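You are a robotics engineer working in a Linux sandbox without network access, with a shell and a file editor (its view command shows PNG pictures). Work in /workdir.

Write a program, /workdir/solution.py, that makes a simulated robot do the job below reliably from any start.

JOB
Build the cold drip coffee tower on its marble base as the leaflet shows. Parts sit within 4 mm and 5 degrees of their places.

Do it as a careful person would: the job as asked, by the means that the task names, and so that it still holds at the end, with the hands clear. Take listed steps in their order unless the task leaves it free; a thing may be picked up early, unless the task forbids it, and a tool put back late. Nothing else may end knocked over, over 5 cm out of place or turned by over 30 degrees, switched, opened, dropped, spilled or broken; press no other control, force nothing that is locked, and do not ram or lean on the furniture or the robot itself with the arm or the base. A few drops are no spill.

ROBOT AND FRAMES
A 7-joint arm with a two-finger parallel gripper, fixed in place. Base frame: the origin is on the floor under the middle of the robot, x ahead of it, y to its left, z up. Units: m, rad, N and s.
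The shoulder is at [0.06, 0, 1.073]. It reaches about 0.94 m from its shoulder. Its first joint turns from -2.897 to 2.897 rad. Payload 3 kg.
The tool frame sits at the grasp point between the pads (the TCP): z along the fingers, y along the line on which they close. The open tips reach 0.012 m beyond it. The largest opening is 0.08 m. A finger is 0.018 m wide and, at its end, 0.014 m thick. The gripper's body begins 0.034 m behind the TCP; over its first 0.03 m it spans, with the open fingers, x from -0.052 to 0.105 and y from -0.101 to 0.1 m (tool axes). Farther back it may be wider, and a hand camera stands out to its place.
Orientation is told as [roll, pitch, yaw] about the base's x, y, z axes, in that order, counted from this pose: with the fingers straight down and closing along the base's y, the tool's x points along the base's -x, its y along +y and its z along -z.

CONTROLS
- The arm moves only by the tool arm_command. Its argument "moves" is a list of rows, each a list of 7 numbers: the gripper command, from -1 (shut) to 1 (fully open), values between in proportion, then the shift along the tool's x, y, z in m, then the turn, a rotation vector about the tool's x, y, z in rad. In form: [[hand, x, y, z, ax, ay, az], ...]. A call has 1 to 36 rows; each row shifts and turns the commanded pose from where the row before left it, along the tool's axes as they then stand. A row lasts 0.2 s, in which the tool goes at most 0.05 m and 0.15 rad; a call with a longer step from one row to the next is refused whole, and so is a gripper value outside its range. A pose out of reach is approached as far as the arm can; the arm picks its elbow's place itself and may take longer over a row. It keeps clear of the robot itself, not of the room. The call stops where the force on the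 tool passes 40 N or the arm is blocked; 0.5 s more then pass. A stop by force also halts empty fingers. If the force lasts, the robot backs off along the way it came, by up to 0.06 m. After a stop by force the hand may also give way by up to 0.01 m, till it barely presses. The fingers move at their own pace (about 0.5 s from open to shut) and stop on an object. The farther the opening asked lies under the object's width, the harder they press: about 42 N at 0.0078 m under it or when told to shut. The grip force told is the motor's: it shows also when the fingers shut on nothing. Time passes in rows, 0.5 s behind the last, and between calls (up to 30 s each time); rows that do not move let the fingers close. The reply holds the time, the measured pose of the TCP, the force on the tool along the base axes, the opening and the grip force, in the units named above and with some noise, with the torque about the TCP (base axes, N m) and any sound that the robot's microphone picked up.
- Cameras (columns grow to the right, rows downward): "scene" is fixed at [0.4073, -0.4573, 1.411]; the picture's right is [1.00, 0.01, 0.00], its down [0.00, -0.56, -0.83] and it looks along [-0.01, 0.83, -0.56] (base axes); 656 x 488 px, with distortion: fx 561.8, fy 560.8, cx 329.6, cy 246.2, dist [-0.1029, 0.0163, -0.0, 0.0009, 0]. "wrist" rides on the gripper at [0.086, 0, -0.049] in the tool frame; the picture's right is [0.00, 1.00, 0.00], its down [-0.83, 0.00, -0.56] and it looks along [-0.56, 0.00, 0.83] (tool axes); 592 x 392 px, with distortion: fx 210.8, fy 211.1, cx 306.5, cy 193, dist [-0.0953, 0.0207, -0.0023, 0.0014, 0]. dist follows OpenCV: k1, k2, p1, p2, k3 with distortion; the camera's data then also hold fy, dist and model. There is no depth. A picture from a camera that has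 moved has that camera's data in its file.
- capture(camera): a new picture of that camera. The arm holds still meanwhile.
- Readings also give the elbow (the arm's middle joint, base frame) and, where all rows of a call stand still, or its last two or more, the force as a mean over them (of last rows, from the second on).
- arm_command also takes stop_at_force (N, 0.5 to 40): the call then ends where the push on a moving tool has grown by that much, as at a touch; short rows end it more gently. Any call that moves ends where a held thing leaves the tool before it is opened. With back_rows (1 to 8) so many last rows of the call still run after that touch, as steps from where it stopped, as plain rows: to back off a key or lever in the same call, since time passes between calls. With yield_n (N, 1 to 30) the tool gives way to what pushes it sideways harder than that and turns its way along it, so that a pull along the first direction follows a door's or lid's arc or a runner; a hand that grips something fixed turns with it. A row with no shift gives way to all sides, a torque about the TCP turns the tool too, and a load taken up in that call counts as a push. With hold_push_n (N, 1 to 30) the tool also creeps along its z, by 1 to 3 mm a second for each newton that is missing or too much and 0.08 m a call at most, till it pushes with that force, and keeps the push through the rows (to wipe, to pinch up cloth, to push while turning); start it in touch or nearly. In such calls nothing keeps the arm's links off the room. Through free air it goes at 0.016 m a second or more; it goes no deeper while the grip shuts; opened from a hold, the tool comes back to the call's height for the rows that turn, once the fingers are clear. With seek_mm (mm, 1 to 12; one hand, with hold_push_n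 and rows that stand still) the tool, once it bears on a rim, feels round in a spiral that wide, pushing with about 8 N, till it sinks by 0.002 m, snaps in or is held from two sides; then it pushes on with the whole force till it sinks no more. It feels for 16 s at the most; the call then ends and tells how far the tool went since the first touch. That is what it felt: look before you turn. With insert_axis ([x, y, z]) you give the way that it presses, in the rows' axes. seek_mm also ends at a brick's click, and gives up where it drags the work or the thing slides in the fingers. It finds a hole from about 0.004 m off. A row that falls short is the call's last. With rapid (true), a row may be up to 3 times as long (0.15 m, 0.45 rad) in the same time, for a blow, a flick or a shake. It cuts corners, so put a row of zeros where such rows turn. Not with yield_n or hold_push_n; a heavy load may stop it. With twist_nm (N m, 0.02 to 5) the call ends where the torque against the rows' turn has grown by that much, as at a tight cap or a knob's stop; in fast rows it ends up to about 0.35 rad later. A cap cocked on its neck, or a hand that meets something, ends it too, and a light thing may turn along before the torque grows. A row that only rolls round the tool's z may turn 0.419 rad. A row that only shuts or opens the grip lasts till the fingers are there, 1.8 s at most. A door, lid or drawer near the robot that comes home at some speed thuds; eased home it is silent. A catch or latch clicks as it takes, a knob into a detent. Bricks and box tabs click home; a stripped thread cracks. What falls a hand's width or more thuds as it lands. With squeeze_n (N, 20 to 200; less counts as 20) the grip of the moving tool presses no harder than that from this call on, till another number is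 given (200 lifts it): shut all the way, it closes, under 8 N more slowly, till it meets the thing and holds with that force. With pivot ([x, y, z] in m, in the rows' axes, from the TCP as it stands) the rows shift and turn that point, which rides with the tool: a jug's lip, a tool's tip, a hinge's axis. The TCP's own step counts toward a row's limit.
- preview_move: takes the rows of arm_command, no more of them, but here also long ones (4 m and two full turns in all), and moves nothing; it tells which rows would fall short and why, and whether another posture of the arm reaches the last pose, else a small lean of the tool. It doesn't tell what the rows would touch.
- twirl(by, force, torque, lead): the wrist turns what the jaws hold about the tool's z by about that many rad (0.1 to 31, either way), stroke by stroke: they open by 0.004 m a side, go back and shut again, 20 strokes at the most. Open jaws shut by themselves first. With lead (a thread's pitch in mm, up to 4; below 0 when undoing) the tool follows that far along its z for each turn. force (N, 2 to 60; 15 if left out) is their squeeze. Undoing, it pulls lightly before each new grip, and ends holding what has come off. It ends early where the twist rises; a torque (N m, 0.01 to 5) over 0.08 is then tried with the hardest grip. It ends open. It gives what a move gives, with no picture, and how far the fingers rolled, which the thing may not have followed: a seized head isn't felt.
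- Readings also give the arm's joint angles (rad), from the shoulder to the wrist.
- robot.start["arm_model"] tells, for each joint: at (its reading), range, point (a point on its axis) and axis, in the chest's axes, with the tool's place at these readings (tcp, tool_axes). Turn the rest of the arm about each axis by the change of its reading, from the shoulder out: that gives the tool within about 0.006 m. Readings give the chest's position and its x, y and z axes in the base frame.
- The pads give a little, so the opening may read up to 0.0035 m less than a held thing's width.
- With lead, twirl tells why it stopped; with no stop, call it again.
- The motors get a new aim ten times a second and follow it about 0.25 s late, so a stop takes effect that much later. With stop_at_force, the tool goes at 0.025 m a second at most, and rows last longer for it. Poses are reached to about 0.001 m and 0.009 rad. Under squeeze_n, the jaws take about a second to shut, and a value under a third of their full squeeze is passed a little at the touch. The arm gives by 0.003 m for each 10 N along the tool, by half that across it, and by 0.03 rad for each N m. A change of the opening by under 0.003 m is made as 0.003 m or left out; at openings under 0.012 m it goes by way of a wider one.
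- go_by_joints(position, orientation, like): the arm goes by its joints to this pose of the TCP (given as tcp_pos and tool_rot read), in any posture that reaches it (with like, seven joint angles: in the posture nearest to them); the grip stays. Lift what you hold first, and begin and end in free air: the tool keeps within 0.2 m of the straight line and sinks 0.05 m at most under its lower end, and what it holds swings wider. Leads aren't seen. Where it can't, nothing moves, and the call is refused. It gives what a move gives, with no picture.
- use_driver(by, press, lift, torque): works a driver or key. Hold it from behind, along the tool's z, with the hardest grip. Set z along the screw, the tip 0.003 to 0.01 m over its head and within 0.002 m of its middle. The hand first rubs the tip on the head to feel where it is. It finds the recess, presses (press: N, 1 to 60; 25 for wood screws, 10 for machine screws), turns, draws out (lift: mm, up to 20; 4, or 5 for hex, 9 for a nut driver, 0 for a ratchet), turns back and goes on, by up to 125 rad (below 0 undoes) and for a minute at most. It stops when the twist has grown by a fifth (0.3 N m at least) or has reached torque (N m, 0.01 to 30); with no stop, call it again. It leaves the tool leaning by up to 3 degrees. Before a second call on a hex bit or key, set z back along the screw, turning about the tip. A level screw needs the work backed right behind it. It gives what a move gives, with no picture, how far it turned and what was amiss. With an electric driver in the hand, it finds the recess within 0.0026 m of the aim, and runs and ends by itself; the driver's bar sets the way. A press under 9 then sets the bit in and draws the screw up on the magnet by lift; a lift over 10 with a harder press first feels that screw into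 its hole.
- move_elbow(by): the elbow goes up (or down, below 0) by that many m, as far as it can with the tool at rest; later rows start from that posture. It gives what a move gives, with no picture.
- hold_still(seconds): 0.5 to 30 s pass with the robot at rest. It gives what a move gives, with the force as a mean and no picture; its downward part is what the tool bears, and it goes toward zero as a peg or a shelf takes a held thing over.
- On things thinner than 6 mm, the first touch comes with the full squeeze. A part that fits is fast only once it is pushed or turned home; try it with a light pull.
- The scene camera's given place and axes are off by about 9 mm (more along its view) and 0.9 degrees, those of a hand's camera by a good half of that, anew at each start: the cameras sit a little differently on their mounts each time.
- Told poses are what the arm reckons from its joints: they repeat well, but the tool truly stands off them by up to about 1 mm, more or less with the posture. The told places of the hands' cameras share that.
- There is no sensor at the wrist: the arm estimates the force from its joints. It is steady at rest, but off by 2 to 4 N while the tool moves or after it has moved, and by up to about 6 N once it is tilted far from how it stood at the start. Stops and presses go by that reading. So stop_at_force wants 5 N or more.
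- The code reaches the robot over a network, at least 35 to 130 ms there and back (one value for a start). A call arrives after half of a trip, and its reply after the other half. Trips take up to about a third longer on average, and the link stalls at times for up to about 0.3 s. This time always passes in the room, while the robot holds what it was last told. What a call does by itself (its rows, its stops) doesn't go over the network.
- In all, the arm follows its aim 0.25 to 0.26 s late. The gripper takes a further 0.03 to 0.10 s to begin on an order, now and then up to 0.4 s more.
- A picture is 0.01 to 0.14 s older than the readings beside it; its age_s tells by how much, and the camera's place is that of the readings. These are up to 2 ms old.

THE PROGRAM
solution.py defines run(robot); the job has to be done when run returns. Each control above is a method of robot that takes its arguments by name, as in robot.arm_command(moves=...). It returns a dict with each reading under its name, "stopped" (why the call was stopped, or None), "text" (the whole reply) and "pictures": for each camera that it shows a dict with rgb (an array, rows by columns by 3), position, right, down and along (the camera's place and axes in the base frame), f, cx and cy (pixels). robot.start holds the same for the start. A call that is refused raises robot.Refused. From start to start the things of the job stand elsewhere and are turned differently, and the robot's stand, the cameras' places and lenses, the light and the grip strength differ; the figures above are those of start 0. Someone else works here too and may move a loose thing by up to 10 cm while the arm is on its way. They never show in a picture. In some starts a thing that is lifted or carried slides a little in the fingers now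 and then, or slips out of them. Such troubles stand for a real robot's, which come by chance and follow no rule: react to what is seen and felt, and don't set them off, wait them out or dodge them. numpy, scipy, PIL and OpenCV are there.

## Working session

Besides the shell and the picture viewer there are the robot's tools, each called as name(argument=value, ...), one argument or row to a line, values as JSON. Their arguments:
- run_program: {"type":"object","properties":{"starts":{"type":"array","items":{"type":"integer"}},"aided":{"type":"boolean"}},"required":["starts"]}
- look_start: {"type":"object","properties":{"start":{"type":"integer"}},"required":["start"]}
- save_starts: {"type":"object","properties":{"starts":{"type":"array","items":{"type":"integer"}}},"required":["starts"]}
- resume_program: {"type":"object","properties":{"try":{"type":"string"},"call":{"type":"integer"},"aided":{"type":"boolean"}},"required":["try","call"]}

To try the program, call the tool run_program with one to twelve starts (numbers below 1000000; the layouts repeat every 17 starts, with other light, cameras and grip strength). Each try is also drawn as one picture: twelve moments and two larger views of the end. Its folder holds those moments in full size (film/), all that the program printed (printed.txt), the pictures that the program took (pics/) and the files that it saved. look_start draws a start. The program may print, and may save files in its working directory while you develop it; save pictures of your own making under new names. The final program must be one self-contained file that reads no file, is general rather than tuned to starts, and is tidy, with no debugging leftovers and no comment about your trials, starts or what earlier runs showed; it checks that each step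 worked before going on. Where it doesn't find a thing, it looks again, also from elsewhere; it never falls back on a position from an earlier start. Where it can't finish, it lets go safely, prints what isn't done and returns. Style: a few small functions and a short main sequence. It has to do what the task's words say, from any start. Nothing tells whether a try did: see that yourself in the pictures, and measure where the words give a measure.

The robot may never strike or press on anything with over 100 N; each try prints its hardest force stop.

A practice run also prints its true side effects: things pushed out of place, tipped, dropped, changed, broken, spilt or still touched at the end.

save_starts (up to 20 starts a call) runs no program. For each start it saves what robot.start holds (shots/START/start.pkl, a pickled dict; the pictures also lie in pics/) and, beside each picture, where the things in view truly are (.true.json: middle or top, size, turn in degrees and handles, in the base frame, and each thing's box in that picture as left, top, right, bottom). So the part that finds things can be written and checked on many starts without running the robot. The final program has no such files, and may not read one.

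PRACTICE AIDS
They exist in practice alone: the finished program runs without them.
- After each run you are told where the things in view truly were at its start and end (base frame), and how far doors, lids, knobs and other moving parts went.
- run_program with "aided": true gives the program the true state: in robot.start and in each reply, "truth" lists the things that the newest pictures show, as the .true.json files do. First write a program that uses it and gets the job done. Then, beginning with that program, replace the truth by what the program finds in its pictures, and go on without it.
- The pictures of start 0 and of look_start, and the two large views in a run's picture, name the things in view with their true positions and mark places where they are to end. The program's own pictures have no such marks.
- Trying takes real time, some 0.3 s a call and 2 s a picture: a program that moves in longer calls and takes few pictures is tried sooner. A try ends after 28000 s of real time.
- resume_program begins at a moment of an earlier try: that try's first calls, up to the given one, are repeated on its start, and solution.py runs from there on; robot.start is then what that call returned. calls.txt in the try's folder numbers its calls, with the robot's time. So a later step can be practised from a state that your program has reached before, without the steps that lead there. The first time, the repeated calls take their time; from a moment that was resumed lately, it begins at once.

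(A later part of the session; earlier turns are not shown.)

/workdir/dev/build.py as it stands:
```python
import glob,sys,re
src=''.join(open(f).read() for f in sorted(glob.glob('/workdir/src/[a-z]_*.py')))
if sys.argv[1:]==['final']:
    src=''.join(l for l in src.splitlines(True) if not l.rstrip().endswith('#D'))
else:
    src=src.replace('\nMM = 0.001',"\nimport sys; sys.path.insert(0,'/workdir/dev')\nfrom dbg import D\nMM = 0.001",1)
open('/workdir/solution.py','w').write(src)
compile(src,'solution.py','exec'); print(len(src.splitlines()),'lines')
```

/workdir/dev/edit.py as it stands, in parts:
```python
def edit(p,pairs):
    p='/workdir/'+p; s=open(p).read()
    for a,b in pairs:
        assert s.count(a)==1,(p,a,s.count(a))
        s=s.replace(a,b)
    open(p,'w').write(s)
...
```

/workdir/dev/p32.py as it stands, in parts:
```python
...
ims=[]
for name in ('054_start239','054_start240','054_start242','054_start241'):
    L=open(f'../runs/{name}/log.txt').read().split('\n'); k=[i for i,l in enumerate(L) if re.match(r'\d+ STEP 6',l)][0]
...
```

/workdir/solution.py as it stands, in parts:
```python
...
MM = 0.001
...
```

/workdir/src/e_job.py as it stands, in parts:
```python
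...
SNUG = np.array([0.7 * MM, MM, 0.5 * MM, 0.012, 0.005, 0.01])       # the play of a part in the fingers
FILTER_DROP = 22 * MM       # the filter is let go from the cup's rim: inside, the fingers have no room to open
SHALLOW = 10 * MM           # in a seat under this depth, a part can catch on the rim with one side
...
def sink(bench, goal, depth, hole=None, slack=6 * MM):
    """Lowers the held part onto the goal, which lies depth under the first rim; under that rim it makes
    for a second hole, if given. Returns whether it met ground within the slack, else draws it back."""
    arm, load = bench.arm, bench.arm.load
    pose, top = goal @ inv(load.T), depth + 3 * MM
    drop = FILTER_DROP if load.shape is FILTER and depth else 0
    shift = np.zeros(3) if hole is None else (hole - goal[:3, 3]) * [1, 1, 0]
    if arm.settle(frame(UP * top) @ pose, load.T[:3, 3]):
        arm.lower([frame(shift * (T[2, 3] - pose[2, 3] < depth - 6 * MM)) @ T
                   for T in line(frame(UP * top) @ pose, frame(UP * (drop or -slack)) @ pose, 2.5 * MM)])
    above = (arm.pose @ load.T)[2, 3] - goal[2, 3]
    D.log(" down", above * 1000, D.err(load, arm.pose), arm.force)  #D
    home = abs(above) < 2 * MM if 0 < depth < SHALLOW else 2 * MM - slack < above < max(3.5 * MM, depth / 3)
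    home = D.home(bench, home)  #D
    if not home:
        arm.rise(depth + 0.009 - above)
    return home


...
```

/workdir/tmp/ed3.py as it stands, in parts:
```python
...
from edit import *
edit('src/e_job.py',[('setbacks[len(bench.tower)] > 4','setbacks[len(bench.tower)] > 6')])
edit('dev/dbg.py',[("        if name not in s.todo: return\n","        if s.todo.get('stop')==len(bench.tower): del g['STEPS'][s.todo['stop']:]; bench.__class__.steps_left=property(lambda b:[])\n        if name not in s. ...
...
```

run_program(
  starts=[238,239,240,242,247,248,249,250,251],
  aided=true,
)

```text
start 238: the program ran to its end; ended at 1278 s after 1166 calls; force stops 0; side effects: none; picture: runs/055_start238/film.png
truly, at the start (base frame, m): marble tower base middle [0.429, 0.436, 0.758], turned 84.0 degrees; walnut post middle [0.692, 0.449, 0.81], turned -44.0 degrees; walnut post middle [0.728, 0.414, 0.81], turned -44.0 degrees; walnut post middle [0.764, 0.38, 0.81], turned -44.0 degrees; walnut post middle [0.8, 0.345, 0.81], turned -44.0 degrees; walnut ring shelf middle [0.711, 0.231, 0.746], turned -44.0 degrees; brass finial middle [0.497, 0.609, 0.766], turned -15.0 degrees; walnut ring shelf middle [0.583, 0.196, 0.746], turned -44.0 degrees; brass finial middle [0.583, 0.343, 0.766], turned 32.0 degrees; small glass carafe middle [0.329, 0.614, 0.781], turned 41.0 degrees; glass grounds cup middle [0.582, 0.562, 0.776], turned -130.0 degrees; steel filter disc middle [0.126, 0.609, 0.768], turned 71.0 degrees; white drip dish middle [0.22, 0.523, 0.749], turned 168.0 degrees; glass water bowl middle [0.423, 0.693, 0.782], turned -37.0 degrees; red valve needle middle [0.745, 0.324, 0.775], turned -44.0 degrees; walnut tower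 lid middle [0.224, 0.674, 0.756], turned -40.0 degrees
truly, at the end (base frame, m): marble tower base middle [0.429, 0.436, 0.758], turned 84.0 degrees; walnut post middle [0.439, 0.52, 0.812], turned 2.0 degrees; walnut post middle [0.42, 0.351, 0.812], turned 0.0 degrees; walnut post middle [0.764, 0.38, 0.81], turned -44.0 degrees; walnut post middle [0.8, 0.345, 0.81], turned -44.0 degrees; walnut ring shelf middle [0.711, 0.231, 0.746], turned -44.0 degrees; brass finial middle [0.567, 0.462, 0.766], turned -106.0 degrees; walnut ring shelf middle [0.43, 0.437, 0.886], turned 84.0 degrees; brass finial middle [0.583, 0.343, 0.766], turned 32.0 degrees; small glass carafe middle [0.43, 0.436, 0.811], turned 26.0 degrees; glass grounds cup middle [0.43, 0.438, 0.894], turned -128.0 degrees; steel filter disc middle [0.43, 0.437, 0.89], turned 45.0 degrees; white drip dish middle [0.22, 0.523, 0.749], turned 168.0 degrees; glass water bowl middle [0.423, 0.693, 0.782], turned -37.0 degrees; red valve needle middle [0.745, 0.324, 0.775], turned -44.0 degrees; walnut tower lid middle [0.224, 0.674, 0.756], turned -40.0 degrees

start 239: the program ran to its end; ended at 539 s after 462 calls; force stops 0; side effects: none; picture: runs/055_start239/film.png
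truly, at the start (base frame, m): marble tower base middle [0.284, 0.522, 0.758], turned -42.0 degrees; walnut post middle [0.576, 0.439, 0.81], turned -45.0 degrees; walnut post middle [0.612, 0.403, 0.81], turned -45.0 degrees; walnut post middle [0.647, 0.368, 0.81], turned -45.0 degrees; walnut post middle [0.683, 0.333, 0.81], turned -45.0 degrees; walnut ring shelf middle [0.534, 0.256, 0.746], turned -43.0 degrees; brass finial middle [0.495, 0.457, 0.766], turned -10.0 degrees; walnut ring shelf middle [0.423, 0.22, 0.746], turned -41.0 degrees; brass finial middle [0.701, 0.212, 0.766], turned 51.0 degrees; small glass carafe middle [0.319, 0.675, 0.781], turned 134.0 degrees; glass grounds cup middle [0.169, 0.437, 0.776], turned 72.0 degrees; steel filter disc middle [0.278, 0.36, 0.768], turned -178.0 degrees; white drip dish middle [0.032, 0.595, 0.749], turned -34.0 degrees; glass water bowl middle [0.155, 0.646, 0.782], turned 135.0 degrees; red valve needle middle [0.627, 0.312, 0.775], turned -45.0 degrees; walnut tower lid middle [0.078, 0.745, 0.756], turned 117.0 degrees
truly, at the end (base frame, m): marble tower base middle [0.284, 0.522, 0.758], turned -42.0 degrees; walnut post middle [0.22, 0.578, 0.812], turned 60.0 degrees; walnut post middle [0.612, 0.403, 0.81], turned -45.0 degrees; walnut post middle [0.647, 0.368, 0.81], turned -45.0 degrees; walnut post middle [0.348, 0.466, 0.812], turned -106.0 degrees; walnut ring shelf middle [0.534, 0.256, 0.746], turned -43.0 degrees; brass finial middle [0.495, 0.457, 0.766], turned -10.0 degrees; walnut ring shelf middle [0.283, 0.522, 0.886], turned -41.0 degrees; brass finial middle [0.701, 0.212, 0.766], turned 51.0 degrees; small glass carafe middle [0.283, 0.522, 0.811], turned 133.0 degrees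; glass grounds cup middle [0.283, 0.522, 0.894], turned 56.0 degrees; steel filter disc middle [0.284, 0.522, 0.89], turned -163.0 degrees; white drip dish middle [0.032, 0.595, 0.749], turned -34.0 degrees; glass water bowl middle [0.155, 0.646, 0.782], turned 135.0 degrees; red valve needle middle [0.627, 0.312, 0.775], turned -45.0 degrees; walnut tower lid middle [0.078, 0.745, 0.756], turned 117.0 degrees

start 240: the program ran to its end; ended at 472 s after 357 calls; force stops 0; side effects: none; picture: runs/055_start240/film.png
truly, at the start (base frame, m): marble tower base middle [0.563, 0.122, 0.758], turned -94.0 degrees; walnut post middle [0.657, -0.055, 0.81], turned -90.0 degrees; walnut post middle [0.657, -0.105, 0.81], turned -90.0 degrees; walnut post middle [0.657, -0.155, 0.81], turned -90.0 degrees; walnut post middle [0.657, -0.205, 0.81], turned -90.0 degrees; walnut ring shelf middle [0.513, -0.177, 0.746], turned -89.0 degrees; brass finial middle [0.457, 0.176, 0.766], turned -62.0 degrees; walnut ring shelf middle [0.408, -0.104, 0.746], turned -85.0 degrees; brass finial middle [0.603, -0.105, 0.768], turned -90.0 degrees; small glass carafe middle [0.577, 0.354, 0.781], turned 77.0 degrees; glass grounds cup middle [0.378, 0.116, 0.776], turned -145.0 degrees; steel filter disc middle [0.413, 0.291, 0.768], turned -94.0 degrees; white drip dish middle [0.383, 0.439, 0.749], turned 166.0 degrees; glass water bowl middle [0.617, 0.529, 0.782], turned -146.0 degrees; red valve needle middle [0.603, -0.18, 0.775], turned -90.0 degrees; walnut tower lid middle [0.442, 0.558, 0.756], turned -81.0 degrees
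truly, at the end (base frame, m): marble tower base middle [0.563, 0.122, 0.758], turned -94.0 degrees; walnut post middle [0.657, -0.055, 0.81], turned -90.0 degrees; walnut post middle [0.657, -0.105, 0.81], turned -90.0 degrees; walnut post middle [0.556, 0.037, 0.812], turned -89.0 degrees; walnut post middle [0.569, 0.207, 0.812], turned -17.0 degrees; walnut ring shelf middle [0.513, -0.177, 0.746], turned -89.0 degrees; brass finial middle [0.457, 0.176, 0.766], turned -62.0 degrees; walnut ring shelf middle [0.563, 0.122, 0.886], turned -95.0 degrees; brass finial middle [0.603, -0.105, 0.768], turned -90.0 degrees; small glass carafe middle [0.563, 0.122, 0.811], turned 63.0 degrees; glass grounds cup middle [0.563, 0.122, 0.894], turned -146.0 degrees; steel filter disc middle [0.564, 0.123, 0.89], turned -124.0 degrees; white drip dish middle [0.383, 0.439, 0.749], turned 166.0 degrees; glass water bowl middle [0.617, 0.529, 0.782], turned -146.0 degrees; red valve needle middle [0.603, -0.18, 0.775], turned -90.0 degrees; walnut tower lid middle [0.442, 0.558, 0.756], turned -81.0 degrees

start 242: the program ran to its end; ended at 627 s after 574 calls; force stops 0; side effects: none; picture: runs/055_start242/film.png
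truly, at the start (base frame, m): marble tower base middle [0.441, 0.115, 0.758], turned 72.0 degrees; walnut post middle [0.666, -0.118, 0.81], turned -92.0 degrees; walnut post middle [0.664, -0.168, 0.81], turned -92.0 degrees; walnut post middle [0.662, -0.218, 0.81], turned -92.0 degrees; walnut post middle [0.66, -0.268, 0.81], turned -92.0 degrees; walnut ring shelf middle [0.513, -0.244, 0.746], turned -85.0 degrees; brass finial middle [0.639, 0.108, 0.766], turned -173.0 degrees; walnut ring shelf middle [0.397, -0.138, 0.746], turned -91.0 degrees; brass finial middle [0.699, 0.1, 0.766], turned -49.0 degrees; small glass carafe middle [0.616, 0.286, 0.781], turned -111.0 degrees; glass grounds cup middle [0.609, 0.003, 0.776], turned -26.0 degrees; steel filter disc middle [0.603, 0.178, 0.768], turned -148.0 degrees; white drip dish middle [0.45, 0.366, 0.749], turned -109.0 degrees; glass water bowl middle [0.598, 0.404, 0.782], turned -85.0 degrees; red valve needle middle [0.607, -0.241, 0.775], turned -92.0 degrees; walnut tower lid middle [0.461, 0.491, 0.756], turned -66.0 degrees
truly, at the end (base frame, m): marble tower base middle [0.441, 0.115, 0.758], turned 72.0 degrees; walnut post middle [0.666, -0.118, 0.81], turned -92.0 degrees; walnut post middle [0.664, -0.168, 0.81], turned -92.0 degrees; walnut post middle [0.416, 0.034, 0.812], turned -76.0 degrees; walnut post middle [0.467, 0.196, 0.812], turned -15.0 degrees; walnut ring shelf middle [0.513, -0.244, 0.746], turned -85.0 degrees; brass finial middle [0.639, 0.108, 0.766], turned -173.0 degrees; walnut ring shelf middle [0.442, 0.116, 0.886], turned -108.0 degrees; brass finial middle [0.699, 0.1, 0.766], turned -49.0 degrees; small glass carafe middle [0.441, 0.115, 0.811], turned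 -125.0 degrees; glass grounds cup middle [0.443, 0.116, 0.894], turned -10.0 degrees; steel filter disc middle [0.443, 0.116, 0.89], turned -150.0 degrees; white drip dish middle [0.45, 0.366, 0.749], turned -109.0 degrees; glass water bowl middle [0.598, 0.404, 0.782], turned -85.0 degrees; red valve needle middle [0.607, -0.241, 0.775], turned -92.0 degrees; walnut tower lid middle [0.461, 0.491, 0.756], turned -66.0 degrees

start 247: the program ran to its end; ended at 487 s after 392 calls; force stops 0; side effects: none; picture: runs/055_start247/film.png
truly, at the start (base frame, m): marble tower base middle [0.391, 0.524, 0.758], turned 123.0 degrees; walnut post middle [0.587, 0.424, 0.81], turned -48.0 degrees; walnut post middle [0.621, 0.387, 0.81], turned -48.0 degrees; walnut post middle [0.655, 0.35, 0.81], turned -48.0 degrees; walnut post middle [0.688, 0.313, 0.81], turned -48.0 degrees; walnut ring shelf middle [0.572, 0.216, 0.746], turned -46.0 degrees; brass finial middle [0.473, 0.384, 0.766], turned -116.0 degrees; walnut ring shelf middle [0.413, 0.232, 0.746], turned -50.0 degrees; brass finial middle [0.341, 0.354, 0.766], turned -26.0 degrees; small glass carafe middle [0.284, 0.681, 0.781], turned -56.0 degrees; glass grounds cup middle [0.254, 0.376, 0.776], turned 15.0 degrees; steel filter disc middle [0.006, 0.583, 0.768], turned -25.0 degrees; white drip dish middle [0.183, 0.46, 0.749], turned -81.0 degrees; glass water bowl middle [0.188, 0.75, 0.782], turned 135.0 degrees; red valve needle middle [0.632, 0.295, 0.775], turned -48.0 degrees; walnut tower lid middle [0.15, 0.601, 0.756], turned 161.0 degrees
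truly, at the end (base frame, m): marble tower base middle [0.391, 0.524, 0.758], turned 123.0 degrees; walnut post middle [0.587, 0.424, 0.81], turned -48.0 degrees; walnut post middle [0.621, 0.387, 0.81], turned -48.0 degrees; walnut post middle [0.438, 0.453, 0.812], turned -61.0 degrees; walnut post middle [0.345, 0.595, 0.812], turned -62.0 degrees; walnut ring shelf middle [0.572, 0.216, 0.746], turned -46.0 degrees; brass finial middle [0.473, 0.384, 0.766], turned -116.0 degrees; walnut ring shelf middle [0.391, 0.524, 0.886], turned -57.0 degrees; brass finial middle [0.341, 0.354, 0.766], turned -26.0 degrees; small glass carafe middle [0.391, 0.525, 0.811], turned -87.0 degrees; glass grounds cup middle [0.391, 0.525, 0.894], turned 14.0 degrees; steel filter disc middle [0.392, 0.525, 0.89], turned -55.0 degrees; white drip dish middle [0.183, 0.46, 0.749], turned -81.0 degrees; glass water bowl middle [0.188, 0.75, 0.782], turned 135.0 degrees; red valve needle middle [0.632, 0.295, 0.775], turned -48.0 degrees; walnut tower lid middle [0.15, 0.601, 0.756], turned 161.0 degrees

start 248: the program ran to its end; ended at 587 s after 487 calls; force stops 0; side effects: none; picture: runs/055_start248/film.png
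truly, at the start (base frame, m): marble tower base middle [0.36, 0.349, 0.758], turned -155.0 degrees; walnut post middle [0.609, 0.32, 0.81], turned -45.0 degrees; walnut post middle [0.645, 0.284, 0.81], turned -45.0 degrees; walnut post middle [0.68, 0.249, 0.81], turned -45.0 degrees; walnut post middle [0.716, 0.214, 0.81], turned -45.0 degrees; walnut ring shelf middle [0.618, 0.109, 0.746], turned -41.0 degrees; brass finial middle [0.494, 0.439, 0.766], turned 21.0 degrees; walnut ring shelf middle [0.459, 0.088, 0.746], turned 142.0 degrees; brass finial middle [0.742, 0.157, 0.766], turned -124.0 degrees; small glass carafe middle [0.192, 0.693, 0.781], turned 59.0 degrees; glass grounds cup middle [0.27, 0.473, 0.776], turned -54.0 degrees; steel filter disc middle [0.113, 0.44, 0.768], turned -34.0 degrees; white drip dish middle [0.054, 0.638, 0.749], turned -178.0 degrees; glass water bowl middle [0.33, 0.559, 0.782], turned -136.0 degrees; red valve needle middle [0.66, 0.193, 0.775], turned -45.0 degrees; walnut tower lid middle [0.135, 0.568, 0.756], turned -43.0 degrees
truly, at the end (base frame, m): marble tower base middle [0.36, 0.349, 0.758], turned -155.0 degrees; walnut post middle [0.437, 0.386, 0.812], turned 46.0 degrees; walnut post middle [0.645, 0.284, 0.81], turned -45.0 degrees; walnut post middle [0.68, 0.249, 0.81], turned -45.0 degrees; walnut post middle [0.283, 0.313, 0.812], turned -46.0 degrees; walnut ring shelf middle [0.618, 0.109, 0.746], turned -41.0 degrees; brass finial middle [0.477, 0.263, 0.766], turned 5.0 degrees; walnut ring shelf middle [0.36, 0.349, 0.886], turned -155.0 degrees; brass finial middle [0.742, 0.157, 0.766], turned -124.0 degrees; small glass carafe middle [0.36, 0.35, 0.811], turned 30.0 degrees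; glass grounds cup middle [0.361, 0.349, 0.894], turned -69.0 degrees; steel filter disc middle [0.362, 0.349, 0.89], turned -65.0 degrees; white drip dish middle [0.054, 0.638, 0.749], turned -178.0 degrees; glass water bowl middle [0.33, 0.559, 0.782], turned -136.0 degrees; red valve needle middle [0.66, 0.193, 0.775], turned -45.0 degrees; walnut tower lid middle [0.135, 0.568, 0.756], turned -43.0 degrees

start 249: the program ran to its end; ended at 832 s after 734 calls; force stops 0; side effects: none; picture: runs/055_start249/film.png
truly, at the start (base frame, m): marble tower base middle [0.275, 0.503, 0.758], turned -71.0 degrees; walnut post middle [0.502, 0.439, 0.81], turned -45.0 degrees; walnut post middle [0.537, 0.404, 0.81], turned -45.0 degrees; walnut post middle [0.573, 0.368, 0.81], turned -45.0 degrees; walnut post middle [0.608, 0.333, 0.81], turned -45.0 degrees; walnut ring shelf middle [0.512, 0.218, 0.746], turned -42.0 degrees; brass finial middle [0.352, 0.355, 0.766], turned 123.0 degrees; walnut ring shelf middle [0.347, 0.224, 0.746], turned -46.0 degrees; brass finial middle [0.648, 0.281, 0.766], turned -7.0 degrees; small glass carafe middle [0.074, 0.609, 0.781], turned 35.0 degrees; glass grounds cup middle [-0.016, 0.562, 0.776], turned 136.0 degrees; steel filter disc middle [0.155, 0.373, 0.768], turned 36.0 degrees; white drip dish middle [0.092, 0.452, 0.749], turned 70.0 degrees; glass water bowl middle [0.053, 0.818, 0.782], turned -152.0 degrees; red valve needle middle [0.552, 0.313, 0.775], turned -45.0 degrees; walnut tower lid middle [-0.004, 0.701, 0.756], turned 49.0 degrees
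truly, at the end (base frame, m): marble tower base middle [0.275, 0.503, 0.758], turned -71.0 degrees; walnut post middle [0.248, 0.583, 0.812], turned 15.0 degrees; walnut post middle [0.302, 0.422, 0.812], turned 44.0 degrees; walnut post middle [0.573, 0.368, 0.81], turned -45.0 degrees; walnut post middle [0.608, 0.333, 0.81], turned -45.0 degrees; walnut ring shelf middle [0.512, 0.218, 0.746], turned -42.0 degrees; brass finial middle [0.352, 0.355, 0.766], turned 123.0 degrees; walnut ring shelf middle [0.276, 0.503, 0.886], turned 109.0 degrees; brass finial middle [0.648, 0.281, 0.766], turned -7.0 degrees; small glass carafe middle [0.275, 0.503, 0.811], turned 23.0 degrees; glass grounds cup middle [0.277, 0.504, 0.894], turned 107.0 degrees; steel filter disc middle [0.277, 0.504, 0.89], turned 66.0 degrees; white drip dish middle [0.092, 0.452, 0.749], turned 70.0 degrees; glass water bowl middle [0.053, 0.818, 0.782], turned -152.0 degrees; red valve needle middle [0.552, 0.313, 0.775], turned -45.0 degrees; walnut tower lid middle [-0.004, 0.701, 0.756], turned 49.0 degrees

start 250: the program ran to its end; ended at 455 s after 353 calls; force stops 0; side effects: none; picture: runs/055_start250/film.png
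truly, at the start (base frame, m): marble tower base middle [0.629, 0.035, 0.758], turned -87.0 degrees; walnut post middle [0.756, -0.165, 0.81], turned -89.0 degrees; walnut post middle [0.757, -0.215, 0.81], turned -89.0 degrees; walnut post middle [0.759, -0.265, 0.81], turned -89.0 degrees; walnut post middle [0.76, -0.315, 0.81], turned -89.0 degrees; walnut ring shelf middle [0.596, -0.264, 0.746], turned -87.0 degrees; brass finial middle [0.698, -0.375, 0.766], turned -11.0 degrees; walnut ring shelf middle [0.451, -0.208, 0.746], turned -95.0 degrees; brass finial middle [0.703, -0.216, 0.768], turned -89.0 degrees; small glass carafe middle [0.671, 0.233, 0.781], turned 139.0 degrees; glass grounds cup middle [0.497, 0.223, 0.776], turned 111.0 degrees; steel filter disc middle [0.508, -0.016, 0.768], turned 65.0 degrees; white drip dish middle [0.495, 0.39, 0.749], turned 5.0 degrees; glass water bowl middle [0.717, 0.377, 0.782], turned -92.0 degrees; red valve needle middle [0.705, -0.291, 0.775], turned -89.0 degrees; walnut tower lid middle [0.6, 0.36, 0.756], turned -90.0 degrees
truly, at the end (base frame, m): marble tower base middle [0.629, 0.035, 0.758], turned -87.0 degrees; walnut post middle [0.625, 0.12, 0.812], turned -15.0 degrees; walnut post middle [0.633, -0.049, 0.812], turned -45.0 degrees; walnut post middle [0.759, -0.265, 0.81], turned -89.0 degrees; walnut post middle [0.76, -0.315, 0.81], turned -89.0 degrees; walnut ring shelf middle [0.596, -0.264, 0.746], turned -87.0 degrees; brass finial middle [0.698, -0.375, 0.766], turned -11.0 degrees; walnut ring shelf middle [0.628, 0.036, 0.886], turned -87.0 degrees; brass finial middle [0.703, -0.216, 0.768], turned -89.0 degrees; small glass carafe middle [0.628, 0.036, 0.811], turned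 125.0 degrees; glass grounds cup middle [0.627, 0.036, 0.894], turned 81.0 degrees; steel filter disc middle [0.628, 0.036, 0.89], turned 68.0 degrees; white drip dish middle [0.495, 0.39, 0.749], turned 5.0 degrees; glass water bowl middle [0.717, 0.377, 0.782], turned -92.0 degrees; red valve needle middle [0.705, -0.291, 0.775], turned -89.0 degrees; walnut tower lid middle [0.6, 0.36, 0.756], turned -90.0 degrees

start 251: the program ran to its end; ended at 839 s after 735 calls; force stops 0; side effects: none; picture: runs/055_start251/film.png
truly, at the start (base frame, m): marble tower base middle [0.494, 0.506, 0.758], turned 44.0 degrees; walnut post middle [0.68, 0.461, 0.81], turned -45.0 degrees; walnut post middle [0.716, 0.426, 0.81], turned -45.0 degrees; walnut post middle [0.751, 0.39, 0.81], turned -45.0 degrees; walnut post middle [0.786, 0.355, 0.81], turned -45.0 degrees; walnut ring shelf middle [0.643, 0.288, 0.746], turned -47.0 degrees; brass finial middle [0.372, 0.413, 0.766], turned -4.0 degrees; walnut ring shelf middle [0.536, 0.241, 0.746], turned 136.0 degrees; brass finial middle [0.829, 0.312, 0.766], turned 79.0 degrees; small glass carafe middle [0.421, 0.636, 0.781], turned -116.0 degrees; glass grounds cup middle [0.254, 0.553, 0.776], turned -47.0 degrees; steel filter disc middle [0.28, 0.452, 0.768], turned -156.0 degrees; white drip dish middle [0.137, 0.602, 0.749], turned -48.0 degrees; glass water bowl middle [0.233, 0.809, 0.782], turned 135.0 degrees; red valve needle middle [0.73, 0.335, 0.775], turned -45.0 degrees; walnut tower lid middle [0.101, 0.76, 0.756], turned 35.0 degrees
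truly, at the end (base frame, m): marble tower base middle [0.494, 0.506, 0.758], turned 44.0 degrees; walnut post middle [0.716, 0.426, 0.81], turned -45.0 degrees; walnut post middle [0.751, 0.39, 0.81], turned -45.0 degrees; walnut post middle [0.433, 0.446, 0.812], turned -59.0 degrees; walnut ring shelf middle [0.643, 0.288, 0.746], turned -47.0 degrees; brass finial middle [0.372, 0.413, 0.766], turned -4.0 degrees; walnut ring shelf middle [0.494, 0.506, 0.886], turned -136.0 degrees; brass finial middle [0.829, 0.312, 0.766], turned 79.0 degrees; small glass carafe middle [0.493, 0.506, 0.811], turned -132.0 degrees; glass grounds cup middle [0.495, 0.507, 0.894], turned -78.0 degrees; steel filter disc middle [0.496, 0.507, 0.89], turned -141.0 degrees; white drip dish middle [0.137, 0.602, 0.749], turned -48.0 degrees; glass water bowl middle [0.233, 0.809, 0.782], turned 135.0 degrees; red valve needle middle [0.73, 0.335, 0.775], turned -45.0 degrees; walnut tower lid middle [0.101, 0.76, 0.756], turned 35.0 degrees; peg block middle [0.714, 0.389, 0.754], turned -45.0 degrees
```

```bash
cd /workdir; python3 dev/build.py final >/dev/null; for d in runs/055_*; do echo "${d#runs/055_}: $(awk '/STEP 6/{s=1} s&&/ down /{printf $3" "} s&&/TROUBLE/{printf "T "} s&&/ placed /{printf "placed "$3}' $d/log.txt)"; done; cd dev; sed -i 's/054_start/055_start/; s/dn=\[l for l in L\[st\[0\]:st\[0\]+70\] if . down . in l\]\[:1\]; pl=\[l for l in L\[st\[0\]:st\[0\]+70\]/dn=[l for l in L[st[0]:] if " down " in l][-1:]; pl=[l for l in L[st[0]:]/' p26.py; python3 p26.py
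```

```text
start238: 23.7 23.9 23.1 23.3 23 23.2 23.3 23.2 23 23.1 23.1 23.7 T -0.692 23.2 23.2 22.9 22.8 23.6 23.4 23.1 22.7 68 68.1 67.5 23.3 T 0.834 23 23 23.2 23.2 22.6 placed 0.358
start239: 23.4 22.7 22.9 23.6 23.1 22.4 placed 0.484
start240: 22.4 placed 0.308
start242: 23.5 23.2 23.8 23.1 23.1 23.2 23.5 23.3 36.1 23.4 22.6 placed 0.349
start247: 23.1 22.8 23.3 22.6 placed 0.288
start248: 23.5 23 23.1 23 23.6 22.5 placed 0.334
start249: 23.2 24 23.1 23.6 23.3 23.2 23.3 23.3 23.5 23.2 23.5 26.4 T 0.0433 22.7 21.6 placed 0.358
start250: 23.3 22.4 placed 0.354
start251: 23.1 23.1 23.2 23.3 23.1 22.7 23.2 23.4 23.1 23.1 22.9 23.2 T -0.338 22.6 placed 0.359
055:238 [12.9, 15.9, 0.0] [1.2, 1.3] rot 0.000 mv [0. 0.] off [ 0.3 -0.1]   0.358
055:239 [12.5, 16.4, 0.0] [1.3, 1.3] rot 0.007 mv [0. 0.] off [ 0.9 -0.9]   0.484
055:240 [12.5, 15.5, 0.0] [1.2, 1.3] rot 0.000 mv [0. 0.] off [-0.6  2.4]   0.308
055:242 [12.8, 15.7, 0.0] [1.1, 1.4] rot 0.000 mv [2. 1.] off [2.3 0.2]   0.349
055:247 [12.6, 15.6, 0.0] [1.1, 1.4] rot 0.000 mv [0. 0.] off [-0.9 -0.9]   0.288
055:248 [12.6, 15.5, 0.0] [1.2, 1.4] rot 0.000 mv [1. 0.] off [ 0.4 -1. ]   0.334
055:249 [12.2, 16.2, 0.0] [1.2, 1.4] rot 0.000 mv [0. 0.] off [0.9 0.3]   0.358
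055:250 [12.9, 16.0, 0.0] [1.4, 1.4] rot 0.000 mv [0. 0.] off [ 1.3 -1.6]   0.354
055:251 [12.9, 15.9, 0.0] [1.1, 1.2] rot 0.000 mv [0. 0.] off [-0.4 -0.5]   0.359
```

```bash
cd /workdir; cat > tmp/ed4.py <<'EOF'
import sys; sys.path.insert(0,'dev')
from edit import *
edit('src/e_job.py',[('FILTER_DROP = 22 * MM','FILTER_DROP = 21 * MM'),
('''    home = abs(above) < 2 * MM if 0 < depth < SHALLOW else 2 * MM - slack < above < max(3.5 * MM, depth / 3)
''','''    if 0 < depth < SHALLOW:
        home = abs(above) < 2 * MM
    else:
        home = 2 * MM - slack < above < max(drop + 4 * MM, depth / 3)
''')])
EOF
python3 tmp/ed4.py; sed -i 's/max(drop + 4 \* MM, depth \/ 3)/max(drop + 3.5 * MM, depth \/ 3)/' src/e_job.py; echo '{}' > dev/drops.json; python3 dev/build.py final; python3 dev/lint.py; cp solution.py tmp/solution_v11.py; rm -rf tmp/src_v11; cp -r src tmp/src_v11; rm -f tmp/insp_*; diff tmp/solution_v10.py solution.py
```

```text
1446 lines
long pick 25
[]
1152c1152,1154
< FILTER_DROP = 11 * MM       # the fingers have no room to take the filter any deeper into the cup
---
> FILTER_DROP = 21 * MM       # the filter is let go from the cup's rim: inside, the fingers have no room to open
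> SHALLOW = 10 * MM           # in a seat under this depth, a part can catch on the rim with one side
> LEAN = 0.045                # it then leans by more than this
1221c1223,1226
<     home = 2 * MM - slack < above < max(3.5 * MM, depth / 3)
---
>     if 0 < depth < SHALLOW:
>         home = abs(above) < 2 * MM
>     else:
>         home = 2 * MM - slack < above < max(drop + 3.5 * MM, depth / 3)
1233c1238
<     if part.shape is FILTER and arm.pose[2, 3] > TABLE + 0.1:
---
>     if part.shape is FILTER and arm.pose[2, 3] > TABLE + 0.1:       # open, they could catch in the cup's mouth
1288a1294,1310
> def seated(bench, step, views):
>     """The step's part in its place, or as it leans there if it has caught on the rim."""
>     part, leaning = (Part(step.shape, seat(step, bench.tower)) for _ in range(2))
>     seen = 0 < step.depth * MM < SHALLOW and measure([leaning], views, bench.parts, leeway(1, 1.5, 0.05)) > 0.3
>     return leaning if seen and tilt(leaning.T) > LEAN else part
> 
> 
> def look_in_seat(bench, step, views):
>     """The step's part as measured in several views, and its support. The top shelf
>     can slide until it is pinned, so it is first measured apart from what bears it."""
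>     top = max((i for i, part in enumerate(bench.tower) if part.shape is SHELF), default=0)
>     for group in filter(None, (bench.tower[:top], bench.tower[top:])):
>         measure(group, views, bench.tower, leeway(2, 0, 0, 0.01))
>     part = seated(bench, step, views)
>     return part, evidence([part], views, bench.tower)
> 
> 
1292c1314,1315
<     if apart(part.T, goal) > 3 * MM or step.shape is SHELF and angle_between(part.T, goal) > 0.025:
---
>     turned_aside = angle_between(part.T, goal) > 0.025 if step.shape is SHELF else tilt(part.T) > LEAN
>     if turned_aside or apart(part.T, goal) > 3.5 * MM:
1300,1302c1323,1326
<     view, part = bench.view_from(raised(bench.arm.pose, 0.02)), Part(step.shape, seat(step, bench.tower))
<     measure(bench.tower, [view], bench.parts + [part], leeway(1, 0.7, 0, 0.006))
<     part.T, bench.unsure = seat(step, bench.tower), [part]
---
>     view = bench.view_from(raised(bench.arm.pose, 0.02))
>     bench.unsure = [Part(step.shape, seat(step, bench.tower))]
>     measure(bench.tower, [view], bench.parts + bench.unsure, leeway(1, 0.7, 0, 0.006))
>     part = seated(bench, step, [view])
1304c1328,1330
<     if not (support > 0.2 or evidence([part], [view] + bench.look_around(part.middle), bench.tower) > 0.2):
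---
>     if not support > 0.2:
>         part, support = look_in_seat(bench, step, [view] + bench.look_around(part.middle))
>     if not support > 0.2:
1384c1410
<         support = evidence([part], views, bench.tower)
---
>         part, support = look_in_seat(bench, step, views)
1407c1433
<             if setbacks[len(bench.tower)] > 4:
---
>             if setbacks[len(bench.tower)] > 6:
```

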